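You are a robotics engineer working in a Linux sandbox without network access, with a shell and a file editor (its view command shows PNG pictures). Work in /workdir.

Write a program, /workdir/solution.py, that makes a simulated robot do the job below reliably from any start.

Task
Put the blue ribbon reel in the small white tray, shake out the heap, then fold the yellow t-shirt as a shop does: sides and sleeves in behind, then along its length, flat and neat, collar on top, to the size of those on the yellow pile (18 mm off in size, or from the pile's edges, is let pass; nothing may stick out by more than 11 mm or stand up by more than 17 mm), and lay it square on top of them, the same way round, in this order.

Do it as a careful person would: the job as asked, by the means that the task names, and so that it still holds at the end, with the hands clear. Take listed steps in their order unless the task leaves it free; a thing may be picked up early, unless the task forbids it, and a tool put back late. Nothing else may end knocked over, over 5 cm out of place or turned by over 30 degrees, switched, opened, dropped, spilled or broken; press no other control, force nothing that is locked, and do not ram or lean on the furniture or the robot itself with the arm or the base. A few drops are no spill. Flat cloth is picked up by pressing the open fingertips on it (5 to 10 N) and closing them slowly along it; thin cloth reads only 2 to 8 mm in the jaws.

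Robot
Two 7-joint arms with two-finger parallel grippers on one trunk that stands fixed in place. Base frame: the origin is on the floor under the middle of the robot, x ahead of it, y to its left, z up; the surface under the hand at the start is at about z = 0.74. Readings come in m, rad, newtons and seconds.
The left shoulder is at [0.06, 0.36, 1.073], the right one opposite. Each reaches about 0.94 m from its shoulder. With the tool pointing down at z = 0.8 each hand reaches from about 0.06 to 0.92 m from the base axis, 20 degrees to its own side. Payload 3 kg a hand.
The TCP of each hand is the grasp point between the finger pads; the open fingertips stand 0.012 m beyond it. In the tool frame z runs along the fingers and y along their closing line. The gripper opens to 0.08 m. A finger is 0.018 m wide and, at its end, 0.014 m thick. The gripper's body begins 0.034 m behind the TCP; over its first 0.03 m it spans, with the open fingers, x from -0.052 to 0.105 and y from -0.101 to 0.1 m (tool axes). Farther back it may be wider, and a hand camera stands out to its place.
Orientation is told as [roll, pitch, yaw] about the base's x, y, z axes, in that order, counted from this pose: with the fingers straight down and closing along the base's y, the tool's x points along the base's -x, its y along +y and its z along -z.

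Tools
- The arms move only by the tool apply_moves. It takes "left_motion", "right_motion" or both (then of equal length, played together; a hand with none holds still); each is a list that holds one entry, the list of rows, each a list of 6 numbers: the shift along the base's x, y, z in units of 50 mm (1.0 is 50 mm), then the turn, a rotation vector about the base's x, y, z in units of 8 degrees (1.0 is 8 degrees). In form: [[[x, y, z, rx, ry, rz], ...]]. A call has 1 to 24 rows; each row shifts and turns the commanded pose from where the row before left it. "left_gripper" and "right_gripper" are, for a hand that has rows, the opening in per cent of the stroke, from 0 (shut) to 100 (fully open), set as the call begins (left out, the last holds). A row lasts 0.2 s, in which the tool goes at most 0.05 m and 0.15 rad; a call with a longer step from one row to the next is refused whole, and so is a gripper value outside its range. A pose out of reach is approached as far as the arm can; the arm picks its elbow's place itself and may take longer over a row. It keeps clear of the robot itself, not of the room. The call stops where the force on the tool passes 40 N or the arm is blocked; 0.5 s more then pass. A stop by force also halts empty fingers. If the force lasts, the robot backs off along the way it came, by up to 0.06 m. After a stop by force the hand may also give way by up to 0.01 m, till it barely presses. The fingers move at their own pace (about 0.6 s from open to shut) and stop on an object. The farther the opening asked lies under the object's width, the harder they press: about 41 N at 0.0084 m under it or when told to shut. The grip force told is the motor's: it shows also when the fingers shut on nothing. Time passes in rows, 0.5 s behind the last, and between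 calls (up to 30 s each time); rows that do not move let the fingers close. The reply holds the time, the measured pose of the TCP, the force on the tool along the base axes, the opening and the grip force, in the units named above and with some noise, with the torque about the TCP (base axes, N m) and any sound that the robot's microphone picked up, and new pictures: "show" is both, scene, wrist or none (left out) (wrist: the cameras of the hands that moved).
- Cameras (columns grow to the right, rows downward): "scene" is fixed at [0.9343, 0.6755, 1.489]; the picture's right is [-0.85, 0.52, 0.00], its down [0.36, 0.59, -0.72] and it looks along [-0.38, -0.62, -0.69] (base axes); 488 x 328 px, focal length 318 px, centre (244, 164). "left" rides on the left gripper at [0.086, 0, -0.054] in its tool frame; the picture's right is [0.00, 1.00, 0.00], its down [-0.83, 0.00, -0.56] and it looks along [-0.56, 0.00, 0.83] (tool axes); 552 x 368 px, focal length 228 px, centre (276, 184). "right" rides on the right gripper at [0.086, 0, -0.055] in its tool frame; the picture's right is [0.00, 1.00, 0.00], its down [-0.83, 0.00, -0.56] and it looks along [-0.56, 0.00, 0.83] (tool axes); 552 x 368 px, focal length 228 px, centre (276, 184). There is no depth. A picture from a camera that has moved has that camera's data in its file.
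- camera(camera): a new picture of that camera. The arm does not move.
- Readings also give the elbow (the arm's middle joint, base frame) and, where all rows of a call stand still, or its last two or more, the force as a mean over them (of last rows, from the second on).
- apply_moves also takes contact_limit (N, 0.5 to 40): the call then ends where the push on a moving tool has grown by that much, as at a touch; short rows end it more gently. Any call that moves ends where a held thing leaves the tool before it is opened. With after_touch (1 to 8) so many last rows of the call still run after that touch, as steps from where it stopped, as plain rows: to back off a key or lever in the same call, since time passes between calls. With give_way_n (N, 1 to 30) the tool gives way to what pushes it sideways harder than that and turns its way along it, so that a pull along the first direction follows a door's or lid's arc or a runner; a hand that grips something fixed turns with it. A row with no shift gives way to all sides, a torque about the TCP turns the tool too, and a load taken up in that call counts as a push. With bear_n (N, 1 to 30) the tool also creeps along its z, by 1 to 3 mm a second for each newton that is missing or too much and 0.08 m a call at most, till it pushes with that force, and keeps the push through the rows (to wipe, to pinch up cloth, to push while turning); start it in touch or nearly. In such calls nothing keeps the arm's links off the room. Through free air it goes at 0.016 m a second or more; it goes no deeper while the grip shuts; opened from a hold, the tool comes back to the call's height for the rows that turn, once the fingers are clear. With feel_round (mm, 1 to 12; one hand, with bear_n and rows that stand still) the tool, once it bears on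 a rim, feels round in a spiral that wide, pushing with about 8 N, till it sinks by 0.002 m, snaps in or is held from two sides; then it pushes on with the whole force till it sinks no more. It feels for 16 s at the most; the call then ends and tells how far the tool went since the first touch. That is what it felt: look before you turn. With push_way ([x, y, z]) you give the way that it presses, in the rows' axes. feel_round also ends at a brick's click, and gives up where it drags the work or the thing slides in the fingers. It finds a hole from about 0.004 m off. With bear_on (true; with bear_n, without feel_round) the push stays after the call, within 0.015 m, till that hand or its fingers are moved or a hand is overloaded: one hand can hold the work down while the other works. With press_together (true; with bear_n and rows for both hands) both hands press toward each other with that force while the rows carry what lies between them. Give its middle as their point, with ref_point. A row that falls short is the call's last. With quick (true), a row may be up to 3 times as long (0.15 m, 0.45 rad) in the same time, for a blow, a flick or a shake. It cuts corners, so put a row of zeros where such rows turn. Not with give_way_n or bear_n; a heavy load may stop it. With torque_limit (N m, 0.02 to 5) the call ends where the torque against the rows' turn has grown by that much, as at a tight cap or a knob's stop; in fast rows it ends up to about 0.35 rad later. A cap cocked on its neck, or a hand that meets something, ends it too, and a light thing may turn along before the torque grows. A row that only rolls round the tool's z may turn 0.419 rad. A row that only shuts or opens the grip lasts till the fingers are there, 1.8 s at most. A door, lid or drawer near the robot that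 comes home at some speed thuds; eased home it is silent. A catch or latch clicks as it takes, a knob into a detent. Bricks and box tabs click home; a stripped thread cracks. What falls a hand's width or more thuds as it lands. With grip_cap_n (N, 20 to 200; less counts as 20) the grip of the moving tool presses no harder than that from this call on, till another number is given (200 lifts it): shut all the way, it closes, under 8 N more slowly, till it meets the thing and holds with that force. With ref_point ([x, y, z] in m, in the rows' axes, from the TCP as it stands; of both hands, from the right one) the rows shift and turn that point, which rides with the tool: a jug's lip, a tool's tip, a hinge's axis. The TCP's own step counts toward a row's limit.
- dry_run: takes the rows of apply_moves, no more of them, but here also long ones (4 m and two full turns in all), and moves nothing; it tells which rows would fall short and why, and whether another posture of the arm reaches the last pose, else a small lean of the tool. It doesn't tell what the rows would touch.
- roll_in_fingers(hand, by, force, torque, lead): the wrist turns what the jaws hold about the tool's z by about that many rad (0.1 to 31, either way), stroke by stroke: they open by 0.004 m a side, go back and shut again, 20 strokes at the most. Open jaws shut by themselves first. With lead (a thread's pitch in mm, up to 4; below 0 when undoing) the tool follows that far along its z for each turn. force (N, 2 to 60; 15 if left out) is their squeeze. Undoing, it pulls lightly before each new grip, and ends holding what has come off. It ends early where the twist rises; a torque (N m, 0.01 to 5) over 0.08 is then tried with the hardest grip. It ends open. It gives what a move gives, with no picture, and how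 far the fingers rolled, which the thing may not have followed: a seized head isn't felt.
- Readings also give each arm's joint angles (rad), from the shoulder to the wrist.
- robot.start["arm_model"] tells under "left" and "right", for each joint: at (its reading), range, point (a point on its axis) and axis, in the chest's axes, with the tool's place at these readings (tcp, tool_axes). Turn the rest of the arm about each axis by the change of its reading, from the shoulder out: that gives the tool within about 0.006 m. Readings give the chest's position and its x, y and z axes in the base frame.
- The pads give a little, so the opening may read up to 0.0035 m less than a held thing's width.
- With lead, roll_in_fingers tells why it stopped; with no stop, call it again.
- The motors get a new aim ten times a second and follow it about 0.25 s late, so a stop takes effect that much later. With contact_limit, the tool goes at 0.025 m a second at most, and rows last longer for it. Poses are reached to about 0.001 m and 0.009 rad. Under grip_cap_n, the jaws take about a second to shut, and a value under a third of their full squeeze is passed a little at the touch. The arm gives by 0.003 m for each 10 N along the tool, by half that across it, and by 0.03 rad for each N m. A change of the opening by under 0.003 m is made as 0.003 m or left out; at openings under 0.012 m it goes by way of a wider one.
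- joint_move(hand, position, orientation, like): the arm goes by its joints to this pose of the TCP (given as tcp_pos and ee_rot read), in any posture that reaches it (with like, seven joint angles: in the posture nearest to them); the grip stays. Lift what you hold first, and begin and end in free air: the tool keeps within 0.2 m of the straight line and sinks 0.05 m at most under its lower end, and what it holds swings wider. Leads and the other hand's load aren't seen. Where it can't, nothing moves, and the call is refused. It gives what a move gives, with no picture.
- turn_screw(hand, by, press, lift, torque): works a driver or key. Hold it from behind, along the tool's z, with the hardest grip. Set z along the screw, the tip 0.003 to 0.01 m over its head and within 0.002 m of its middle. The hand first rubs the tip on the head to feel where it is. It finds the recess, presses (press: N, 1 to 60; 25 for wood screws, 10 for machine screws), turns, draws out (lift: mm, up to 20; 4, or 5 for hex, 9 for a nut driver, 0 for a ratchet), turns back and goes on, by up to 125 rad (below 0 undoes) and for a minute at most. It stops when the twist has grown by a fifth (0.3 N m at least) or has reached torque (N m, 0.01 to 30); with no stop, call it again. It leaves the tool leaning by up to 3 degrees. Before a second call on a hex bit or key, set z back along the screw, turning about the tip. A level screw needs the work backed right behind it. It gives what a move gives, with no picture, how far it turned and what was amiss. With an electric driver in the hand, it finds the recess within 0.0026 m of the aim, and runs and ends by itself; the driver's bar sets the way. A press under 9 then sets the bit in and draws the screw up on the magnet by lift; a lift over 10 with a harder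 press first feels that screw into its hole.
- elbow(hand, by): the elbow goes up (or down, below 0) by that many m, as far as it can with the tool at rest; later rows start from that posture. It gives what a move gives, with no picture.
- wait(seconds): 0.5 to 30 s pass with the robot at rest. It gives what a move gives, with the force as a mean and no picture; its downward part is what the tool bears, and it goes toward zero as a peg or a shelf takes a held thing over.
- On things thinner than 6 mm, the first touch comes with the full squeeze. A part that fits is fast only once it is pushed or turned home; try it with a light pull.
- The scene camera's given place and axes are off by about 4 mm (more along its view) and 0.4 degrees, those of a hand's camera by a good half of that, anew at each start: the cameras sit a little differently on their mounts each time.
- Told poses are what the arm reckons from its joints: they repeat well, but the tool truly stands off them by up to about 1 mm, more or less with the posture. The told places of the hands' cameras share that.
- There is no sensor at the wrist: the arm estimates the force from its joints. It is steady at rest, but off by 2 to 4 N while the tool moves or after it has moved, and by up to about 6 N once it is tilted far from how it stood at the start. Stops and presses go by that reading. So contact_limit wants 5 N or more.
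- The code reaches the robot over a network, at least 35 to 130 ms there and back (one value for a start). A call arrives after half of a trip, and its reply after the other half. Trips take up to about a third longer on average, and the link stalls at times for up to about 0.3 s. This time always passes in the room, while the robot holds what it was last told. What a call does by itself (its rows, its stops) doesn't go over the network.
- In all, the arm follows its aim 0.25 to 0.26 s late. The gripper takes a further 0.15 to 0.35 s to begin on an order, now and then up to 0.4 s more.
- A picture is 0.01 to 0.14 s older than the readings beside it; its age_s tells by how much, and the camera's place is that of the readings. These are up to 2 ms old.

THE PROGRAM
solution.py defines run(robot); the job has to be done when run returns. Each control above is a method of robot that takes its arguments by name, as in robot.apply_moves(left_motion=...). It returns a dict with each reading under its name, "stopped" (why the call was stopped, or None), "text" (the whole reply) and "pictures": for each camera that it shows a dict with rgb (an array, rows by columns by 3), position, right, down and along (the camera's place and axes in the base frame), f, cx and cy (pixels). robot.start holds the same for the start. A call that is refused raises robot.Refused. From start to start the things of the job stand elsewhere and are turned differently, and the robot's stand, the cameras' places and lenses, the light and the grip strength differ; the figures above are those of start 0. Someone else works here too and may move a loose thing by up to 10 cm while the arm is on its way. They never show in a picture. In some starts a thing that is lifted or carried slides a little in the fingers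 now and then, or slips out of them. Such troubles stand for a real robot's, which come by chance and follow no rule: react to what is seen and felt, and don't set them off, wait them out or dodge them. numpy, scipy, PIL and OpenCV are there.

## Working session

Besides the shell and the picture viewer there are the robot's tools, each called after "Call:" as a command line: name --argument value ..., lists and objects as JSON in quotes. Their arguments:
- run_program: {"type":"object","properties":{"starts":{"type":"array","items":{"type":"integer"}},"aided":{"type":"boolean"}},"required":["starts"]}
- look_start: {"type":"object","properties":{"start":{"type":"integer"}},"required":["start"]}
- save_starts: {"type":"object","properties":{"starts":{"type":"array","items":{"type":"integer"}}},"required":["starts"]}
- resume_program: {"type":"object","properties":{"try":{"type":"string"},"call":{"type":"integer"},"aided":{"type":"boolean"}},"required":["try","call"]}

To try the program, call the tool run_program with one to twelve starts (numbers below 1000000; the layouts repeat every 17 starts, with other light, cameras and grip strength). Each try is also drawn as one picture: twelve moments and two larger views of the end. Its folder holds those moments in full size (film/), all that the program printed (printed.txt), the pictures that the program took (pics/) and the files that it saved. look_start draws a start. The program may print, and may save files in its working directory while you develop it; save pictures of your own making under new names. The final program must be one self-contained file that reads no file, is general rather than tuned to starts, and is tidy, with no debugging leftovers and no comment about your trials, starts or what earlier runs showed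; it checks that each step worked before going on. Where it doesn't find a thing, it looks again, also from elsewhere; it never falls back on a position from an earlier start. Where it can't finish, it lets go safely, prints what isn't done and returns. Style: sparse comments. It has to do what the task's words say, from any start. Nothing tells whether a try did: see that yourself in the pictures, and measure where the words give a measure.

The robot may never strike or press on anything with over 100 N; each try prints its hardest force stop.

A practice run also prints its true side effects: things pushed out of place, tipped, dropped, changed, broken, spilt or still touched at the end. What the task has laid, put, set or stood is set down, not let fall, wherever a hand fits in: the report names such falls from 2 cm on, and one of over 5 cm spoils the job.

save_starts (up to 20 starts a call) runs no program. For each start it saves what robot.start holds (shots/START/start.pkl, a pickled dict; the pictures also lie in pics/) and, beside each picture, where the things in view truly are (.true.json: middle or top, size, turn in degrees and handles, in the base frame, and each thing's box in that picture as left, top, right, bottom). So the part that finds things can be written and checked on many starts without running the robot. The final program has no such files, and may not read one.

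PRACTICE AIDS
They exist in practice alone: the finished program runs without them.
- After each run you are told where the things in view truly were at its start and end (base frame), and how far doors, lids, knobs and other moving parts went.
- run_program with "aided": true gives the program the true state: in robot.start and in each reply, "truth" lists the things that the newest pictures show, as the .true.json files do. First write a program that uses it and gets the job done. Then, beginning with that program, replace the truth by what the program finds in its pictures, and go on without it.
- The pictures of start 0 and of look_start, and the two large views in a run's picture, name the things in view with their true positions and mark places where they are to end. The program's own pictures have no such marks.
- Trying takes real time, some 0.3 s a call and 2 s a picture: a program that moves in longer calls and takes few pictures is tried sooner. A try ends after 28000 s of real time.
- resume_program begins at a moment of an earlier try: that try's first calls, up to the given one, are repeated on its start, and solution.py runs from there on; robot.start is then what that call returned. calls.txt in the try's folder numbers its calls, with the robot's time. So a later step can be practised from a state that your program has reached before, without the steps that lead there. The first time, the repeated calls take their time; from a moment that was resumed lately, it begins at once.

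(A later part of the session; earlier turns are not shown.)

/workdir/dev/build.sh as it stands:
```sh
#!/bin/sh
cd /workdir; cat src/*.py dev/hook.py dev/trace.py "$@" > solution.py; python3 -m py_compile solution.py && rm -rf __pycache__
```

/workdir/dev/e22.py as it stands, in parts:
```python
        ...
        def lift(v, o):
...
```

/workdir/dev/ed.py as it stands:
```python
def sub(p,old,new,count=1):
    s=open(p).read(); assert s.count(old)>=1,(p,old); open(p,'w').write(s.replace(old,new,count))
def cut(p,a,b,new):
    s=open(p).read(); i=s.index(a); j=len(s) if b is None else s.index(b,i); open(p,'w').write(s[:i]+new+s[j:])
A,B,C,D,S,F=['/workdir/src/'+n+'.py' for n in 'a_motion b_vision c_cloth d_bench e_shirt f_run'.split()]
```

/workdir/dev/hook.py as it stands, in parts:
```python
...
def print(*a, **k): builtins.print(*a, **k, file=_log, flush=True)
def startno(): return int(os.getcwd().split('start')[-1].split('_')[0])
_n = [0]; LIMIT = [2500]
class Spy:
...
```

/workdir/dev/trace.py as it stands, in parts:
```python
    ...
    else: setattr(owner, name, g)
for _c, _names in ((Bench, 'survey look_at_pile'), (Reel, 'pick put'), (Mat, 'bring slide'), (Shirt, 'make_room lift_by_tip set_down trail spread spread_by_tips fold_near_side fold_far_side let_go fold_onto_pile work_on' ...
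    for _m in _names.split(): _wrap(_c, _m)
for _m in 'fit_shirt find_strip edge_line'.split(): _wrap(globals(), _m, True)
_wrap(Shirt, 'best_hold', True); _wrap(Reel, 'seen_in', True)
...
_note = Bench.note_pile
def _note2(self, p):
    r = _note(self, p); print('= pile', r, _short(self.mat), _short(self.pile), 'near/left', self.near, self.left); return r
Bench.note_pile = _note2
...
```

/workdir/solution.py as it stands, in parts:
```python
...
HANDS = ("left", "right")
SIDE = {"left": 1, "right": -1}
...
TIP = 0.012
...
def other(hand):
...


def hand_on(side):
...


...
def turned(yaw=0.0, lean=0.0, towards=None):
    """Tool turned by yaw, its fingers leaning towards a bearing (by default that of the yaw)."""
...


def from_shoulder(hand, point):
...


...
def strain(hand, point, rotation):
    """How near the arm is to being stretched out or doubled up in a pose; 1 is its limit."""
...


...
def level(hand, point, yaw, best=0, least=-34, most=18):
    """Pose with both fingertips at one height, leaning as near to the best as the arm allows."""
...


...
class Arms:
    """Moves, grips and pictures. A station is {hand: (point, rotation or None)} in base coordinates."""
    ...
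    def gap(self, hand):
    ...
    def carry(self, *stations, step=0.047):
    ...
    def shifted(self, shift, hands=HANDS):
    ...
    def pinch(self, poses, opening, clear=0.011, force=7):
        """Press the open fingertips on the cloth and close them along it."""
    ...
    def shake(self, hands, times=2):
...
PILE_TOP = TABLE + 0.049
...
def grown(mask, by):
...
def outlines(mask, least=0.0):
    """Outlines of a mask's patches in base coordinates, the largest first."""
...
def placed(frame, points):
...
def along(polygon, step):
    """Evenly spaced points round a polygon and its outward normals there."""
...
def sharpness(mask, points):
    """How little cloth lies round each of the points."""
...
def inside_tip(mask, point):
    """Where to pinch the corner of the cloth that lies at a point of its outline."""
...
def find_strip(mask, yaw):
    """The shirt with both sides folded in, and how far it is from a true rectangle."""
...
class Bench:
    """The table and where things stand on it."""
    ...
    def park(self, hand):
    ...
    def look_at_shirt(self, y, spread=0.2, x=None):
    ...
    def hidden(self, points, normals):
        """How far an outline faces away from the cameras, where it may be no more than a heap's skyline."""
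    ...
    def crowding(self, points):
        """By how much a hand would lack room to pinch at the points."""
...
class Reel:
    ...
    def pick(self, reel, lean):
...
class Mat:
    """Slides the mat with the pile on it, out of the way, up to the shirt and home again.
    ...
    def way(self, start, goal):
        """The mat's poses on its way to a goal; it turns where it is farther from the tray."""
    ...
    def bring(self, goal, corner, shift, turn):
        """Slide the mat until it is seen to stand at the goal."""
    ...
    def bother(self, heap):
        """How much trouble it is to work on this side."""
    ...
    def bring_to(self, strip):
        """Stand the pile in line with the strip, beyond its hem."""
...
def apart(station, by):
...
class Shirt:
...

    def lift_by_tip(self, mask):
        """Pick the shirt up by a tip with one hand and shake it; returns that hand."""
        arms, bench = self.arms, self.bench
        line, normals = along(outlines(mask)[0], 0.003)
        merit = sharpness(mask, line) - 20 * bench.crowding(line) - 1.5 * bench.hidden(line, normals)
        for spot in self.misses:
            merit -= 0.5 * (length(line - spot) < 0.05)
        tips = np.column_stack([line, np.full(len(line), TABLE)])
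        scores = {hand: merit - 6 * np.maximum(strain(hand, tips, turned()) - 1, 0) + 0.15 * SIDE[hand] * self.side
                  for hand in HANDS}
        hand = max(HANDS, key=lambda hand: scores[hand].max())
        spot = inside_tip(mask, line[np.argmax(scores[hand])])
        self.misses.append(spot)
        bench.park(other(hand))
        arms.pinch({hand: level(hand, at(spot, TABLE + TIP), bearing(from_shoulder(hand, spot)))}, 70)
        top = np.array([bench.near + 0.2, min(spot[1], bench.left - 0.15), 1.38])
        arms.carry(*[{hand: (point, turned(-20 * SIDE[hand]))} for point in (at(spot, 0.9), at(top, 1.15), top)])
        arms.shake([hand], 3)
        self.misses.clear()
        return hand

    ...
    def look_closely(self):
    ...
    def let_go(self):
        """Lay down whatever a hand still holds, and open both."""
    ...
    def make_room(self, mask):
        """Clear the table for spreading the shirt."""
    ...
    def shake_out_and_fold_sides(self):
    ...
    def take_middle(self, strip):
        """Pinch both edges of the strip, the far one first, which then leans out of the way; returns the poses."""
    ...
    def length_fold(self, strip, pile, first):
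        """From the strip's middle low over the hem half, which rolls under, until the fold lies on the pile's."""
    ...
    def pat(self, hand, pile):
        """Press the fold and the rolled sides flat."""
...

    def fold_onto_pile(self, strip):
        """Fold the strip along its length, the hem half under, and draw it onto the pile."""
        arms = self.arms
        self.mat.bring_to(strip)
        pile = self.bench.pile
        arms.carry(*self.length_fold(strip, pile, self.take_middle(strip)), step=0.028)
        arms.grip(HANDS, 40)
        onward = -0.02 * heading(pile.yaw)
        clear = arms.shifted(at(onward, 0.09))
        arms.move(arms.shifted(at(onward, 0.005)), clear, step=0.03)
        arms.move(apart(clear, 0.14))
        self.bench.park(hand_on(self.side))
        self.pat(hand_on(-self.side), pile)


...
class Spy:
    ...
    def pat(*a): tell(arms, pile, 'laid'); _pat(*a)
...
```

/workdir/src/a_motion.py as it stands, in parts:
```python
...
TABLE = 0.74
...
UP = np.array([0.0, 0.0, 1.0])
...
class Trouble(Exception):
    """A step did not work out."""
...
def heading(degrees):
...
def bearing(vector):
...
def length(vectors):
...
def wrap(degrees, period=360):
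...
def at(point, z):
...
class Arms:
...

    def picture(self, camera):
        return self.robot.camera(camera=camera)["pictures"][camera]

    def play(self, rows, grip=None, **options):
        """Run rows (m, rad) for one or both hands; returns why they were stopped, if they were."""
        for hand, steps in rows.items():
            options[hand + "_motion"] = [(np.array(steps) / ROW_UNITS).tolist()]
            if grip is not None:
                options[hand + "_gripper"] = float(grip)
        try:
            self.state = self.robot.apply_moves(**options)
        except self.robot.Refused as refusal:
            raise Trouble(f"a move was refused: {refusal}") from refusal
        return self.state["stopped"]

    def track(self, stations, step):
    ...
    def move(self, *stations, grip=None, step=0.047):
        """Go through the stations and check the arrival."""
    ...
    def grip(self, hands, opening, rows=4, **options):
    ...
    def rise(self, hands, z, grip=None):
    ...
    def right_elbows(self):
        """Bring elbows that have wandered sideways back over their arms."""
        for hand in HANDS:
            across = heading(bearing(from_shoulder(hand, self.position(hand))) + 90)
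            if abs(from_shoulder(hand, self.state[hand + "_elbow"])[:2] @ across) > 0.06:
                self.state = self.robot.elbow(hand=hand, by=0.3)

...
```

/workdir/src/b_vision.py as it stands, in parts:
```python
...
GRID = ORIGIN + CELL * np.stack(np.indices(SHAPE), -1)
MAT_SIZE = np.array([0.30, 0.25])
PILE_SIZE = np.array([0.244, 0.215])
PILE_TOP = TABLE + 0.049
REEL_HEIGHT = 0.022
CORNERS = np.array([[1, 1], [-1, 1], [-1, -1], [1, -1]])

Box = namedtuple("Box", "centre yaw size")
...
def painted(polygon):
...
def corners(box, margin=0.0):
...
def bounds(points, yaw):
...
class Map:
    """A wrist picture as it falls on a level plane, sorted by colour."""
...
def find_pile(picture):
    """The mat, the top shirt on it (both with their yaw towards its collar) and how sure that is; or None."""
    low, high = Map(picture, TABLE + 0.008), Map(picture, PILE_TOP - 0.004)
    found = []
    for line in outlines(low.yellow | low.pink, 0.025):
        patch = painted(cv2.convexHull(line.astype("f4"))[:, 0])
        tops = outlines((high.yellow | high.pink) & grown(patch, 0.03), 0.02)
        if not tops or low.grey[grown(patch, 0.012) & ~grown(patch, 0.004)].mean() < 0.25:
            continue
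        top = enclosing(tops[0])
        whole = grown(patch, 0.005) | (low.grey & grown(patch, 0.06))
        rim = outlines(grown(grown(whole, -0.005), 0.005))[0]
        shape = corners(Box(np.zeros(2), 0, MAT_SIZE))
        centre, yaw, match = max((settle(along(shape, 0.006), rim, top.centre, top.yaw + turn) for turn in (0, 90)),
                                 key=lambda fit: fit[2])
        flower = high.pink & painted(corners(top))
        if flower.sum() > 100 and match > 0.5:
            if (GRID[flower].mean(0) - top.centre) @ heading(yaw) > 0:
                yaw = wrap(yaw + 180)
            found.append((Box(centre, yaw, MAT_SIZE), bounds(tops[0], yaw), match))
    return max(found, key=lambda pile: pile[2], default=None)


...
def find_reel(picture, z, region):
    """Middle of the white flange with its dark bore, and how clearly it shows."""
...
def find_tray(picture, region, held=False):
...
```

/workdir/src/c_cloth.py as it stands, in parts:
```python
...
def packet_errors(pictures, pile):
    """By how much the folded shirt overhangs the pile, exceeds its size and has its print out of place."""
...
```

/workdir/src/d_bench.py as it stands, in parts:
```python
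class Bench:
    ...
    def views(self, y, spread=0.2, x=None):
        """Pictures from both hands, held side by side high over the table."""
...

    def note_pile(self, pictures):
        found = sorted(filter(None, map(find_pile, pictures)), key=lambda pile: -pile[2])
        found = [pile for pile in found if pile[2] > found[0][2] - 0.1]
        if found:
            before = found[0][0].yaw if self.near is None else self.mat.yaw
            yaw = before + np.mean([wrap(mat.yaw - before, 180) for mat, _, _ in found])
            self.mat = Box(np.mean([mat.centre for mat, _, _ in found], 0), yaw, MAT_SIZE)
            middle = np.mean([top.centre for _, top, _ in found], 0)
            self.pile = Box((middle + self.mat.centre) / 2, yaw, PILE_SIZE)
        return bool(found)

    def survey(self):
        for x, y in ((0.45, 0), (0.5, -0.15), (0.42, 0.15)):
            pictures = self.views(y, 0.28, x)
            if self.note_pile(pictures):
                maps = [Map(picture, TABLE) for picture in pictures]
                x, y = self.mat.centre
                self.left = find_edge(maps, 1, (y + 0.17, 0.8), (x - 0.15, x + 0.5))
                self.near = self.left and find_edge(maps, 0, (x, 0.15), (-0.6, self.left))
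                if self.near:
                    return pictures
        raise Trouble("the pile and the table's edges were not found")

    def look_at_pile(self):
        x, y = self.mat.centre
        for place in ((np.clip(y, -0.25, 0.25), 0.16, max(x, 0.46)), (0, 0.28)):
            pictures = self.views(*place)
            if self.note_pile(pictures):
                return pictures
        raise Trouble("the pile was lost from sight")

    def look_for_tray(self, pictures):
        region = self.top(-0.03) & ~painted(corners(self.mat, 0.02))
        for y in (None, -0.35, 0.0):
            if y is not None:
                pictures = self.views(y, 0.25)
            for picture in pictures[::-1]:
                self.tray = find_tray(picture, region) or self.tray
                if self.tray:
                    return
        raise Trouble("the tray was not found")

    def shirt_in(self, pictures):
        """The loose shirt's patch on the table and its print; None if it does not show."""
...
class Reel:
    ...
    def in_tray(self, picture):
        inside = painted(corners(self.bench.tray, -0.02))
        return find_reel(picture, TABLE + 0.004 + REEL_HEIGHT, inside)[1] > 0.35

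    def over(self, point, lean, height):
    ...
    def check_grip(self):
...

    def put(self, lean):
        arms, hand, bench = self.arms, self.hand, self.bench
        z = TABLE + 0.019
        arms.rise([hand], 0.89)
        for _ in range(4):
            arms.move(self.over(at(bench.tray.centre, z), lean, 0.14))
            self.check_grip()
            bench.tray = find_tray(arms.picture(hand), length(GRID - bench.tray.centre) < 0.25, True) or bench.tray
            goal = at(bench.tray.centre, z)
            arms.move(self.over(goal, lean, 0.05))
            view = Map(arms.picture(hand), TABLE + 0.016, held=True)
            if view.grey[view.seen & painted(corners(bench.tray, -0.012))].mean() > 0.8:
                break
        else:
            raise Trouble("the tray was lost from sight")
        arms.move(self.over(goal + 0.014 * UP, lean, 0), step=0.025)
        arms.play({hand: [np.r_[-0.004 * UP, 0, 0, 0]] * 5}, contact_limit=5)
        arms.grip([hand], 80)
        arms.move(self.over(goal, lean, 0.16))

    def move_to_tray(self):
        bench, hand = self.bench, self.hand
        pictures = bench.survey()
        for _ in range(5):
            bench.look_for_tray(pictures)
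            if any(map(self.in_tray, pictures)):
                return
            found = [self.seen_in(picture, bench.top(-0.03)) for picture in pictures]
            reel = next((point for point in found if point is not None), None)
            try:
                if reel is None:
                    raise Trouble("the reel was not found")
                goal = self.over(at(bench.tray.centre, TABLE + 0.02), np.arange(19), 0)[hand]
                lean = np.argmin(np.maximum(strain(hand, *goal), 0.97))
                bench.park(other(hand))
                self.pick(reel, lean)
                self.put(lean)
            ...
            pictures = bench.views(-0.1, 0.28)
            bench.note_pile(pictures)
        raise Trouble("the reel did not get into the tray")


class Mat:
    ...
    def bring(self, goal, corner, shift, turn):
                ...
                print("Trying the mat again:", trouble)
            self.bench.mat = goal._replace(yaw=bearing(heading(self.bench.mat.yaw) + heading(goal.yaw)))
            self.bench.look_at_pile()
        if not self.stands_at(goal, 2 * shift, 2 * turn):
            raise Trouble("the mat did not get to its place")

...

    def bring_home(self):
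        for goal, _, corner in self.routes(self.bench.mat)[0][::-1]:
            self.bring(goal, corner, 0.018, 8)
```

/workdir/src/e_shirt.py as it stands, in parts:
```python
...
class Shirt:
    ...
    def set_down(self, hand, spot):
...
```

```bash
cd /workdir && python3 - <<'E'
exec(open('/workdir/dev/ed.py').read())
sub(B,'''"""The mat, the top shirt on it (both with their yaw towards its collar) and how sure that is; or None."""''','''"""The mat (its yaw towards the collars), the middle of the top shirt and how sure that is; or None."""''')
sub(B,"bounds(tops[0], yaw), match))","bounds(tops[0], yaw).centre, match))")
cut(D,'    def note_pile','    def survey','''    def note_pile(self, pictures, expected=None):
        """Update the places of mat and pile; one that is expected settles which way round they are."""
        found = sorted(filter(None, map(find_pile, pictures)), key=lambda pile: -pile[2])
        found = [pile for pile in found if pile[2] > found[0][2] - 0.1]
        if found:
            about = (expected or found[0][0]).yaw
            yaw = about + np.mean([wrap(mat.yaw - about, 180) for mat, _, _ in found])
            self.mat = Box(np.mean([mat.centre for mat, _, _ in found], 0), yaw, MAT_SIZE)
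            self.pile = Box(np.mean([(mat.centre + top) / 2 for mat, top, _ in found], 0), yaw, PILE_SIZE)
        return bool(found)

''')
cut(D,'    def look_at_pile','    def look_for_tray','''    def look_at_pile(self, expected):
        x, y = expected.centre
        for place in ((np.clip(y, -0.25, 0.25), 0.16, max(x, 0.46)), (0, 0.28)):
            pictures = self.views(*place)
            if self.note_pile(pictures, expected):
                return pictures
        raise Trouble("the pile was lost from sight")

''')
sub(D,'''            self.bench.mat = goal._replace(yaw=bearing(heading(self.bench.mat.yaw) + heading(goal.yaw)))
            self.bench.look_at_pile()
''','''            self.bench.look_at_pile(goal._replace(yaw=bearing(heading(self.bench.mat.yaw) + heading(goal.yaw))))
''')
sub(D,'''            self.note_pile(pictures)
            found = self.shirt_in(pictures)''','''            self.note_pile(pictures, self.mat)
            found = self.shirt_in(pictures)''')
sub(D,'''            bench.note_pile(pictures)
        raise Trouble("the reel did''','''            bench.note_pile(pictures, bench.mat)
        raise Trouble("the reel did''')
sub(D,'''    def bring_home(self):
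''','''    def bring_home(self):
        self.bench.look_at_pile(self.bench.mat)
''')
# --- reel
cut(D,'    def put(self, lean):','    def move_to_tray','''    def set_down(self, point, lean):
        arms, hand = self.arms, self.hand
        arms.move(*[self.over(point + 0.035 * UP, lean, height) for height in (0.04, 0)], step=0.025)
        arms.play({hand: [np.r_[-0.004 * UP, 0, 0, 0]] * 7}, contact_limit=5)
        arms.grip([hand], 80)
        arms.move(self.over(point + 0.015 * UP, lean, 0.16))

    def put(self, lean):
        arms, hand, bench = self.arms, self.hand, self.bench
        arms.rise([hand], 0.89)
        for _ in range(4):
            arms.move(self.over(at(bench.tray.centre, TRAY_FLOOR + 0.015), lean, 0.14))
            self.check_grip()
            bench.tray = find_tray(arms.picture(hand), length(GRID - bench.tray.centre) < 0.25, True) or bench.tray
            arms.move(self.over(at(bench.tray.centre, TRAY_FLOOR + 0.015), lean, 0.06))
            self.check_grip()
            view = Map(arms.picture(hand), TABLE + 0.016, held=True)
            if view.grey[view.seen & painted(corners(bench.tray, -0.012))].mean() > 0.8:
                return self.set_down(at(bench.tray.centre, TRAY_FLOOR), lean)
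        raise Trouble("the tray was lost from sight")

''')
sub(B,"REEL_HEIGHT = 0.022\n","TRAY_FLOOR = TABLE + 0.004\nREEL_HEIGHT = 0.022\n")
sub(D,"find_reel(picture, TABLE + 0.004 + REEL_HEIGHT, inside)","find_reel(picture, TRAY_FLOOR + REEL_HEIGHT, inside)")
E
sed -n 113,215p src/d_bench.py; grep -n "reel\|Reel\|pick\|put\|seen_in" runs/035_start12/log.txt runs/033_start*/log.txt runs/034_start5/log.txt | cut -c1-200 | head -40; sed -n 1,40p runs/035_start1/log.txt | cut -c1-250
```

```text
class Reel:
    hand = "right"

    def __init__(self, bench):
        self.bench, self.arms = bench, bench.arms

    def seen_in(self, picture, region):
        """Where the reel stands, on the pile or on the table; None if it is not seen."""
        on_pile = painted(corners(self.bench.pile, 0.005))
        found = [(find_reel(picture, z + REEL_HEIGHT, region & part), z)
                 for z, part in ((PILE_TOP, on_pile), (TABLE, ~grown(on_pile, 0.02)))]
        (point, score), z = max(found, key=lambda item: item[0][1])
        return at(point, z) if score > 0.35 else None

    def in_tray(self, picture):
        inside = painted(corners(self.bench.tray, -0.02))
        return find_reel(picture, TRAY_FLOOR + REEL_HEIGHT, inside)[1] > 0.35

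    def over(self, point, lean, height):
        rotation = turned(bearing(from_shoulder(self.hand, point)), lean)
        return {self.hand: (point + rotation.apply(UP) * height, rotation)}

    def pick(self, reel, lean):
        arms, hand = self.arms, self.hand
        for height in (0.13, 0.05, 0.05, 0.05):
            arms.move(self.over(reel + 0.015 * UP, lean, height), grip=100)
            seen = self.seen_in(arms.picture(hand), length(GRID - reel[:2]) < 0.16)
            if seen is None:
                raise Trouble("the reel was lost from sight")
            moved, reel = length(seen - reel), seen
            if height < 0.1 and moved < 0.01:
                break
        arms.move(*[self.over(reel + 0.015 * UP, lean, height) for height in (0.03, 0)], step=0.025)
        arms.grip([hand], 0)
        self.check_grip()

    def check_grip(self):
        if not 0.018 < self.arms.gap(self.hand) < 0.056:
            raise Trouble("the reel is not in the hand")

    def set_down(self, point, lean):
        arms, hand = self.arms, self.hand
        arms.move(*[self.over(point + 0.035 * UP, lean, height) for height in (0.04, 0)], step=0.025)
        arms.play({hand: [np.r_[-0.004 * UP, 0, 0, 0]] * 7}, contact_limit=5)
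        arms.grip([hand], 80)
        arms.move(self.over(point + 0.015 * UP, lean, 0.16))

    def put(self, lean):
        arms, hand, bench = self.arms, self.hand, self.bench
        arms.rise([hand], 0.89)
        for _ in range(4):
            arms.move(self.over(at(bench.tray.centre, TRAY_FLOOR + 0.015), lean, 0.14))
            self.check_grip()
            bench.tray = find_tray(arms.picture(hand), length(GRID - bench.tray.centre) < 0.25, True) or bench.tray
            arms.move(self.over(at(bench.tray.centre, TRAY_FLOOR + 0.015), lean, 0.06))
            self.check_grip()
            view = Map(arms.picture(hand), TABLE + 0.016, held=True)
            if view.grey[view.seen & painted(corners(bench.tray, -0.012))].mean() > 0.8:
                return self.set_down(at(bench.tray.centre, TRAY_FLOOR), lean)
        raise Trouble("the tray was lost from sight")

    def move_to_tray(self):
        bench, hand = self.bench, self.hand
        pictures = bench.survey()
        for _ in range(5):
            bench.look_for_tray(pictures)
            if any(map(self.in_tray, pictures)):
                return
            found = [self.seen_in(picture, bench.top(-0.03)) for picture in pictures]
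            reel = next((point for point in found if point is not None), None)
            try:
                if reel is None:
                    raise Trouble("the reel was not found")
                goal = self.over(at(bench.tray.centre, TABLE + 0.02), np.arange(19), 0)[hand]
                lean = np.argmin(np.maximum(strain(hand, *goal), 0.97))
                bench.park(other(hand))
                self.pick(reel, lean)
                self.put(lean)
                if self.in_tray(self.arms.picture(hand)):
                    return
            except Trouble as trouble:
                print("Trying the reel again:", trouble)
            pictures = bench.views(-0.1, 0.28)
            bench.note_pile(pictures, bench.mat)
        raise Trouble("the reel did not get into the tray")


class Mat:
    """Slides the mat with the pile on it, out of the way, up to the shirt and home again.

    The shirt is folded across the table, at a slight slant, with its collar to one side;
    the pile is turned to match.
    """

    GAP = 0.025
    SLANT = 7

    def __init__(self, bench, side):
        self.bench, self.arms, self.side = bench, bench.arms, side
        self.home = bench.mat
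        yaw, x = (90 - self.SLANT) * side, max(0.44, bench.near + 0.125)
        run = (SHIRT_LENGTH / 2 + self.GAP + MAT_SIZE[0] / 2) * heading(yaw)
        tray = corners(bench.tray)[:, 1].max()
runs/035_start12/log.txt:8:= seen_in [0.544, 0.076, 0.789]
runs/035_start12/log.txt:9:= seen_in [0.544, 0.076, 0.789]
runs/035_start12/log.txt:11:> pick [0.544, 0.076, 0.789] 0 real 10
runs/035_start12/log.txt:13:= seen_in [0.546, 0.076, 0.789]
runs/035_start12/log.txt:15:= seen_in [0.546, 0.078, 0.789]
runs/035_start12/log.txt:18:> put 0 real 17
runs/033_start12/log.txt:8:= seen_in [0.544, 0.076, 0.789]
runs/033_start12/log.txt:9:= seen_in [0.544, 0.076, 0.789]
runs/033_start12/log.txt:11:> pick [0.544, 0.076, 0.789] 0 real 12
runs/033_start12/log.txt:13:= seen_in [0.544, 0.076, 0.789]
runs/033_start12/log.txt:15:= seen_in None
runs/033_start12/log.txt:16:Trying the reel again: the reel was lost from sight
runs/033_start12/log.txt:21:= seen_in [0.616, 0.074, 0.789]
runs/033_start12/log.txt:22:= seen_in [0.614, 0.076, 0.789]
runs/033_start12/log.txt:24:> pick [0.616, 0.074, 0.789] 0 real 24
runs/033_start12/log.txt:26:= seen_in [0.618, 0.074, 0.789]
runs/033_start12/log.txt:28:= seen_in [0.618, 0.076, 0.789]
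runs/033_start12/log.txt:31:> put 0 real 32
runs/033_start5/log.txt:6:= seen_in [0.484, 0.14, 0.789]
runs/033_start5/log.txt:7:= seen_in [0.49, 0.14, 0.789]
runs/033_start5/log.txt:9:> pick [0.484, 0.14, 0.789] 0 real 6
runs/033_start5/log.txt:11:= seen_in [0.488, 0.14, 0.789]
runs/033_start5/log.txt:13:= seen_in [0.488, 0.142, 0.789]
runs/033_start5/log.txt:16:> put 0 real 14
  #1 t=1.1 wait {'seconds': 0.5}
> survey real 1
  #2 t=2.6 left_gr=100.0 right_g=100.0 l [0.45, 0.28, 1.22] [0, 10, 0] F[-0.6, -0.5, 0.9] g0.0801 r [0.45, -0.28, 1.22] [0, 10, 0] F[0.9, 1.5, 0.9] g0.0801  
TRUE  yellow t-shirt {'own_corners': [[0.869, 0.394, 0.741], [0.816, 0.349, 0.741], [0.704, 0.387, 0.742], [0.785, 0.412, 0.741]], 'neck': [0.793, 0.394, 0.817], 'lies_open': 0.17, 'top_z': 0.843, 'centre': [0.808, 0.372, 0.775], 'corners': [[0.686, 
= pile True Box([0.582, 0.031],14.5,[0.3, 0.25]) Box([0.577, 0.03],14.5,[0.233, 0.209]) near/left None None
= seen_in [0.514, 0.012, 0.789]
= seen_in [0.514, 0.014, 0.789]
  #5 t=5.8  l [0.439, 0.499, 1.081] [0, 1, 0] F[-0.5, -0.9, 1.5] g0.0801  
> pick [0.514, 0.012, 0.789] 0 real 5
  #6 t=8.1 right_g=100.0 r [0.514, 0.012, 0.934] [0, 0, 39] F[0.5, 0.7, -0.2] g0.0801  
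= seen_in [0.512, 0.016, 0.789]
  #8 t=9.3 right_g=100.0 r [0.512, 0.016, 0.855] [0, 0, 39] F[1.1, -0.3, 0.6] g0.0801  
= seen_in [0.512, 0.016, 0.789]
  #10 t=10.8  r [0.512, 0.016, 0.804] [0, 0, 40] F[0.6, 0.7, 1.3] g0.0801  
  #11 t=12.6 right_g=0.0 r [0.512, 0.016, 0.804] [0, 0, 40] F[0.7, 0.6, 1.1] g0.0494  
> put 0 real 11
  #12 t=13.6  r [0.512, 0.016, 0.889] [0, 0, 40] F[1.1, -0.1, -2.4] g0.0494  
  #13 t=16.5  r [0.73, -0.495, 0.9] [0, 0, -11] F[0.6, 0.0, -1.2] g0.0494  
  #15 t=17.8  r [0.73, -0.496, 0.808] [0, 0, -12] F[0.2, -0.3, -1.0] g0.0494  
  #17 t=19.0  r [0.731, -0.495, 0.774] [0, 0, -12] F[0.0, 0.3, -0.4] g0.0494  
  #18 t=20.7 contact=5 r [0.731, -0.495, 0.758] [0, 0, -11] F[0.0, -0.5, -0.8] g0.0494 stopped in row 5 (right hand): the force on the tool changed by as much as was asked; the commanded pose now lies on the row's line, as far along as the tool got s
  #19 t=22.3 right_g=80.0 r [0.731, -0.495, 0.758] [0, 0, -11] F[0.0, -0.6, -1.4] g0.0645  
  #20 t=23.7  r [0.73, -0.495, 0.918] [0, 0, -11] F[0.5, 0.0, -2.6] g0.0645  
  #22 t=26.6 left_gr=100.0 right_g=100.0 l [0.52, 0.35, 1.22] [0, 10, 0] F[0.4, -0.2, 0.2] g0.0801 r [0.52, -0.15, 1.22] [0, 10, 0] F[0.1, 0.4, -0.7] g0.0801  
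TRUE  yellow t-shirt {'own_corners': [[0.869, 0.394, 0.741], [0.816, 0.349, 0.741], [0.704, 0.387, 0.742], [0.785, 0.412, 0.741]], 'neck': [0.793, 0.394, 0.817], 'lies_open': 0.17, 'top_z': 0.843, 'centre': [0.808, 0.372, 0.775], 'corners': [[0.686, 
= pile True Box([0.582, 0.031],14.3,[0.3, 0.25]) Box([0.578, 0.029],14.3,[0.231, 0.204]) near/left 0.35 0.48
> make_room mask(0.040) real 30
> bring Box([0.475, -0.33],83.0,[0.3, 0.25]) [1, 1] 0.020 6 real 30
> slide Box([0.475, -0.33],83.0,[0.3, 0.25]) [1, 1] real 30
  #25 t=32.1 left_gr=35.0 right_g=35.0 l [0.701, 0.198, 0.78] [0, -6, -121] F[-0.5, -0.8, 1.5] g0.0283 r [0.462, -0.136, 0.781] [0, -6, 59] F[1.6, 0.6, -1.1] g0.0276  
  #26 t=33.5  l [0.701, 0.198, 0.757] [0, -6, -121] F[-0.9, -0.8, 0.7] g0.0283 r [0.463, -0.135, 0.756] [0, -6, 59] F[0.7, 0.6, 0.1] g0.0276  
  #27 t=39.0  l [0.37, -0.021, 0.756] [1, -6, -51] F[-0.5, 4.2, 2.3] g0.0291 r [0.58, -0.348, 0.757] [0, -6, 128] F[1.7, -0.6, -0.2] g0.0278  
  #28 t=41.4  l [0.369, -0.165, 0.754] [1, -6, -51] F[-2.8, 6.2, 1.1] g0.0291 r [0.58, -0.494, 0.756] [0, -6, 128] F[3.2, -0.4, 1.5] g0.0278  
  #29 t=43.1  l [0.346, -0.138, 0.907] [0, -7, -52] F[-0.8, -1.0, -0.2] g0.0289 r [0.603, -0.523, 0.906] [0, -6, 128] F[0.7, 0.1, -0.1] g0.0276  
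> look_at_pile [0.475, -0.33] real 55
  #30 t=47.1 left_gr=100.0 right_g=100.0 l [0.475, -0.091, 1.22] [0, 10, 0] F[0.2, -1.2, 0.2] g0.0798 r [0.476, -0.408, 1.22] [0, 10, 0] F[0.2, 0.4, 0.5] g0.0801  
  #31 t=48.3 elbow {'hand': 'right', 'by': 0.3}
TRUE  yellow t-shirt {'own_corners': [[0.869, 0.394, 0.741], [0.816, 0.349, 0.741], [0.704, 0.387, 0.742], [0.785, 0.412, 0.741]], 'neck': [0.793, 0.394, 0.817], 'lies_open': 0.17, 'top_z': 0.843, 'centre': [0.808, 0.372, 0.775], 'corners': [[0.686, 
= pile True Box([0.477, -0.324],84.1,[0.3, 0.25]) Box([0.475, -0.325],84.1,[0.229, 0.206]) near/left 0.35 0.48
  #34 t=51.4 left_gr=100.0 right_g=100.0 l [0.52, 0.35, 1.22] [0, 10, 0] F[-1.5, -3.2, 0.9] g0.0798 r [0.52, -0.05, 1.221] [0, 10, 0] F[0.2, -0.1, 0.3] g0.0801  
```

```bash
cd /workdir && python3 - <<'E'
exec(open('/workdir/dev/ed.py').read())
sub(D,'''        arms.grip([hand], 0)
        self.check_grip()

    def check_grip(self):
        if not 0.018 < self.arms.gap(self.hand) < 0.056:
''','''        arms.grip([hand], 0)
        self.check_grip()
        return reel

    def held(self):
        return 0.018 < self.arms.gap(self.hand) < 0.056

    def check_grip(self):
        if not self.held():
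''')
sub(D,'''                self.pick(reel, lean)
                self.put(lean)
''','''                reel = self.pick(reel, lean)
                self.put(lean)
''')
sub(D,'''                print("Trying the reel again:", trouble)
''','''                print("Trying the reel again:", trouble)
                if self.held():
                    self.arms.rise([hand], 0.89)
                    self.set_down(reel, lean)
''')
sub(D,"arms.move(*[self.over(point + 0.035 * UP, lean, height) for height in (0.04, 0)], step=0.025)","arms.move(*[self.over(point + 0.035 * UP, lean, height) for height in (0.025, 0)], step=0.025)")
sub(D,'''                    self.arms.rise([hand], 0.89)
                    self.set_down(reel, lean)
''','''                    self.arms.rise([hand], 0.89)
                    self.arms.move(self.over(reel, lean, 0.14))
                    self.set_down(reel, lean)
''')
# --- shirt
cut(S,'    def lift_by_tip','    def set_down','''    def lift(self, hand, point):
        """Pick the shirt up with one hand and shake it; returns that hand."""
        arms, bench = self.arms, self.bench
        bench.park(other(hand))
        arms.pinch({hand: level(hand, point + TIP * UP, bearing(from_shoulder(hand, point)))}, 70)
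        top = np.array([bench.near + 0.2, min(point[1], bench.left - 0.15), 1.38])
        arms.carry(*[{hand: (place, turned(-20 * SIDE[hand]))} for place in (point + 0.16 * UP, at(top, 1.15), top)])
        arms.shake([hand], 3)
        return hand

    def lift_by_tip(self, mask):
        bench = self.bench
        line, normals = along(outlines(mask)[0], 0.003)
        merit = sharpness(mask, line) - 20 * bench.crowding(line) - 1.5 * bench.hidden(line, normals)
        for spot in self.misses:
            merit -= 0.5 * (length(line - spot) < 0.05)
        tips = np.column_stack([line, np.full(len(line), TABLE)])
        scores = {hand: merit - 6 * np.maximum(strain(hand, tips, turned()) - 1, 0) + 0.15 * SIDE[hand] * self.side
                  for hand in HANDS}
        hand = max(HANDS, key=lambda hand: scores[hand].max())
        self.misses.append(inside_tip(mask, line[np.argmax(scores[hand])]))
        self.lift(hand, at(self.misses[-1], TABLE))
        self.misses.clear()
        return hand

''')
cut(S,'    def fold_onto_pile',None,'''    def release(self, onward):
        """Open both hands on the strip and take them out of each other's way."""
        arms = self.arms
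        arms.grip(HANDS, 40)
        clear = arms.shifted(at(onward, 0.09))
        arms.move(arms.shifted(at(onward, 0.005)), clear, step=0.03)
        arms.move(apart(clear, 0.14))

    def fold_onto_pile(self, strip):
        """Fold the strip along its length, the hem half under, and draw it onto the pile."""
        for _ in range(3):
            self.mat.bring_to(strip)
            try:
                station = self.take_middle(strip)
                break
            except Trouble as trouble:
                print("Taking the strip again:", trouble)
                self.release(np.zeros(2))
                strip = find_strip(self.look_closely()[0], strip.yaw)
        else:
            raise Trouble("the strip could not be taken")
        pile = self.bench.pile
        try:
            self.arms.carry(*self.length_fold(strip, pile, station), step=0.028)
        finally:
            self.release(-0.02 * heading(pile.yaw))
        self.bench.park(hand_on(self.side))
        self.pat(hand_on(-self.side), pile)

    def check_packet(self):
        bench = self.bench
        mat, pile = bench.mat, bench.pile
        pictures = bench.look_at_pile(mat)
        pile = pile._replace(centre=pile.centre + bench.mat.centre - mat.centre)
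        if bench.shirt_in(pictures) or max(packet_errors(pictures, pile)) > 0.018:
            raise Trouble("the shirt does not lie square on the pile")

    def take_back(self):
        """Lift the shirt from wherever it has got to, put it on the table and move the mat aside."""
        bench = self.bench
        for forward in (0.08, 0, -0.08, 0.04):
            pictures = bench.views(0, 0.25)
            bench.note_pile(pictures, bench.mat)
            loose = bench.shirt_in(pictures)
            try:
                if loose and bench.crowding(outlines(grown(loose[0], -0.004))[0]).min() == 0:
                    hand = self.lift_by_tip(loose[0])
                else:
                    hand = self.lift(hand_on(-self.side), at(placed(bench.pile, [forward, 0]), PILE_TOP + 0.02))
                self.set_down(hand, np.array([bench.near + 0.25, self.zone]))
                return self.mat.bring(self.mat.aside, self.mat.corner, 0.02, 6)
            except Trouble as trouble:
                print("Taking the shirt back again:", trouble)
                self.let_go()
        raise Trouble("the shirt could not be taken back")

    def fold_and_stack(self, heap):
        self.make_room(heap)
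        for tries_left in (3, 2, 1, 0):
            strip = self.shake_out_and_fold_sides()
            try:
                self.fold_onto_pile(strip)
                return self.check_packet()
            except Trouble as trouble:
                if not tries_left:
                    raise
                print("Folding the shirt again:", trouble)
            self.take_back()
''')
open(F,'w').write('''

def attempt(step, undone):
    try:
        step()
        return True
    except Trouble as trouble:
        print(f"Not done: {undone} ({trouble}).")
        return False


def fold_shirt(bench):
    heap, _ = bench.look_at_shirt(0.1, 0.25)
    mat = min(Mat(bench, 1), Mat(bench, -1), key=lambda mat: mat.bother(heap))
    shirt = Shirt(bench, mat)
    try:
        shirt.fold_and_stack(heap)
    except Trouble:
        shirt.let_go()
        raise
    finally:
        attempt(mat.bring_home, "the pile is not back in its place")


def run(robot):
    arms = Arms(robot)
    bench = Bench(arms)
    if attempt(Reel(bench).move_to_tray, "the reel is not in the tray, and the shirt is not folded"):
        attempt(lambda: fold_shirt(bench), "the shirt does not lie folded on the pile")
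    attempt(lambda: arms.rise(HANDS, 1.0), "the hands are not clear")
''')
sub('/workdir/dev/trace.py',"let_go fold_onto_pile work_on","let_go fold_onto_pile work_on take_back take_middle check_packet lift")
sub('/workdir/dev/trace.py',"'fit_shirt find_strip edge_line'","'fit_shirt find_strip edge_line packet_errors'")
sub('/workdir/dev/trace.py',"""def _note2(self, p):
    r = _note(self, p);""","""def _note2(self, *p):
    r = _note(self, *p);""")
sub('/workdir/dev/hook.py',"LIMIT = [2500]","LIMIT = [4500]")
E
sh dev/build.sh && python3 -m pyflakes solution.py 2>/dev/null | head
```

```text
(no output)
```

```bash
cd /workdir && python3 - <<'E'
exec(open('/workdir/dev/ed.py').read())
sub(S,"def lift(self, hand, point):","def lift(self, hand, point, clear):")
sub(S,"bearing(from_shoulder(hand, point)))}, 70)","bearing(from_shoulder(hand, point)))}, 70, clear)")
sub(S,"self.lift(hand, at(self.misses[-1], TABLE))","self.lift(hand, at(self.misses[-1], TABLE), 0.011)")
sub(S,"at(placed(bench.pile, [forward, 0]), PILE_TOP + 0.02))","at(placed(bench.pile, [forward, 0]), PILE_TOP), 0.04)")
sub(A,'''    def picture(self, camera):
''','''    def command(self, control, **arguments):
        try:
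            self.state = control(**arguments)
        except self.robot.Refused as refusal:
            raise Trouble(f"a move was refused: {refusal}") from refusal

    def picture(self, camera):
''')
sub(A,'''        try:
            self.state = self.robot.apply_moves(**options)
        except self.robot.Refused as refusal:
            raise Trouble(f"a move was refused: {refusal}") from refusal
        return''','''        self.command(self.robot.apply_moves, **options)
        return''')
sub(A,"self.state = self.robot.elbow(hand=hand, by=0.3)","self.command(self.robot.elbow, hand=hand, by=0.3)")
E
sh dev/build.sh
```

```text
(no output)
```

Call:
run_program --starts '[29,32]' --aided true

```text
start 29: the program ran to its end; ended at 1021 s after 430 calls; force stops 1, the hardest at 40 N; side effects: none; picture: runs/040_start29/film.png
truly, at the start (base frame, m): blue ribbon reel middle [0.543, 0.075, 0.8], turned -71.0 degrees; small white tray top [0.768, -0.56, 0.744], turned -106.0 degrees; yellow t-shirt middle [0.654, -0.253, 0.776], its own corners (two of the hem, then the upper outer ends) [[0.581, -0.249, 0.743], [0.666, -0.231, 0.76], [0.67, -0.354, 0.741], [0.6, -0.176, 0.741]], the middle of its top edge [0.747, -0.3, 0.742], 17% lying open; folded yellow t-shirt middle [0.606, 0.095, 0.779], turned -71.0 degrees; folded yellow t-shirt middle [0.613, 0.103, 0.758], turned -72.0 degrees; grey pile mat middle [0.61, 0.097, 0.744], turned -71.0 degrees
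truly, at the end (base frame, m): blue ribbon reel middle [0.768, -0.559, 0.755], turned -125.0 degrees; small white tray top [0.769, -0.56, 0.744], turned -106.0 degrees; yellow t-shirt middle [0.617, -0.157, 0.755], its own corners (two of the hem, then the upper outer ends) [[0.508, -0.144, 0.745], [0.568, -0.071, 0.742], [0.577, -0.036, 0.753], [0.73, -0.386, 0.749]], the middle of its top edge [0.551, -0.227, 0.758], 36% lying open

start 32: the program ran to its end; ended at 436 s after 185 calls; force stops 0; side effects: none; picture: runs/040_start32/film.png
truly, at the start (base frame, m): blue ribbon reel middle [0.511, -0.152, 0.8], turned -91.0 degrees; small white tray top [0.726, -0.792, 0.744], turned -70.0 degrees; yellow t-shirt middle [0.806, 0.17, 0.775], its own corners (two of the hem, then the upper outer ends) [[0.865, 0.198, 0.741], [0.816, 0.148, 0.741], [0.702, 0.177, 0.742], [0.78, 0.208, 0.741]], the middle of its top edge [0.789, 0.191, 0.817], 17% lying open; folded yellow t-shirt middle [0.577, -0.153, 0.779], turned -90.0 degrees; folded yellow t-shirt middle [0.583, -0.151, 0.758], turned -91.0 degrees; grey pile mat middle [0.581, -0.152, 0.744], turned -91.0 degrees
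truly, at the end (base frame, m): blue ribbon reel middle [0.727, -0.791, 0.755], turned -148.0 degrees; small white tray top [0.726, -0.792, 0.744], turned -70.0 degrees; yellow t-shirt middle [0.573, -0.153, 0.8], its own corners (two of the hem, then the upper outer ends) [[0.696, -0.084, 0.798], [0.675, -0.226, 0.796], [0.621, -0.108, 0.798], [0.599, -0.169, 0.802]], the middle of its top edge [0.69, -0.144, 0.796], 29% lying open; medium petal cup middle [0.89, -0.425, 1.505], turned -90.0 degrees
```

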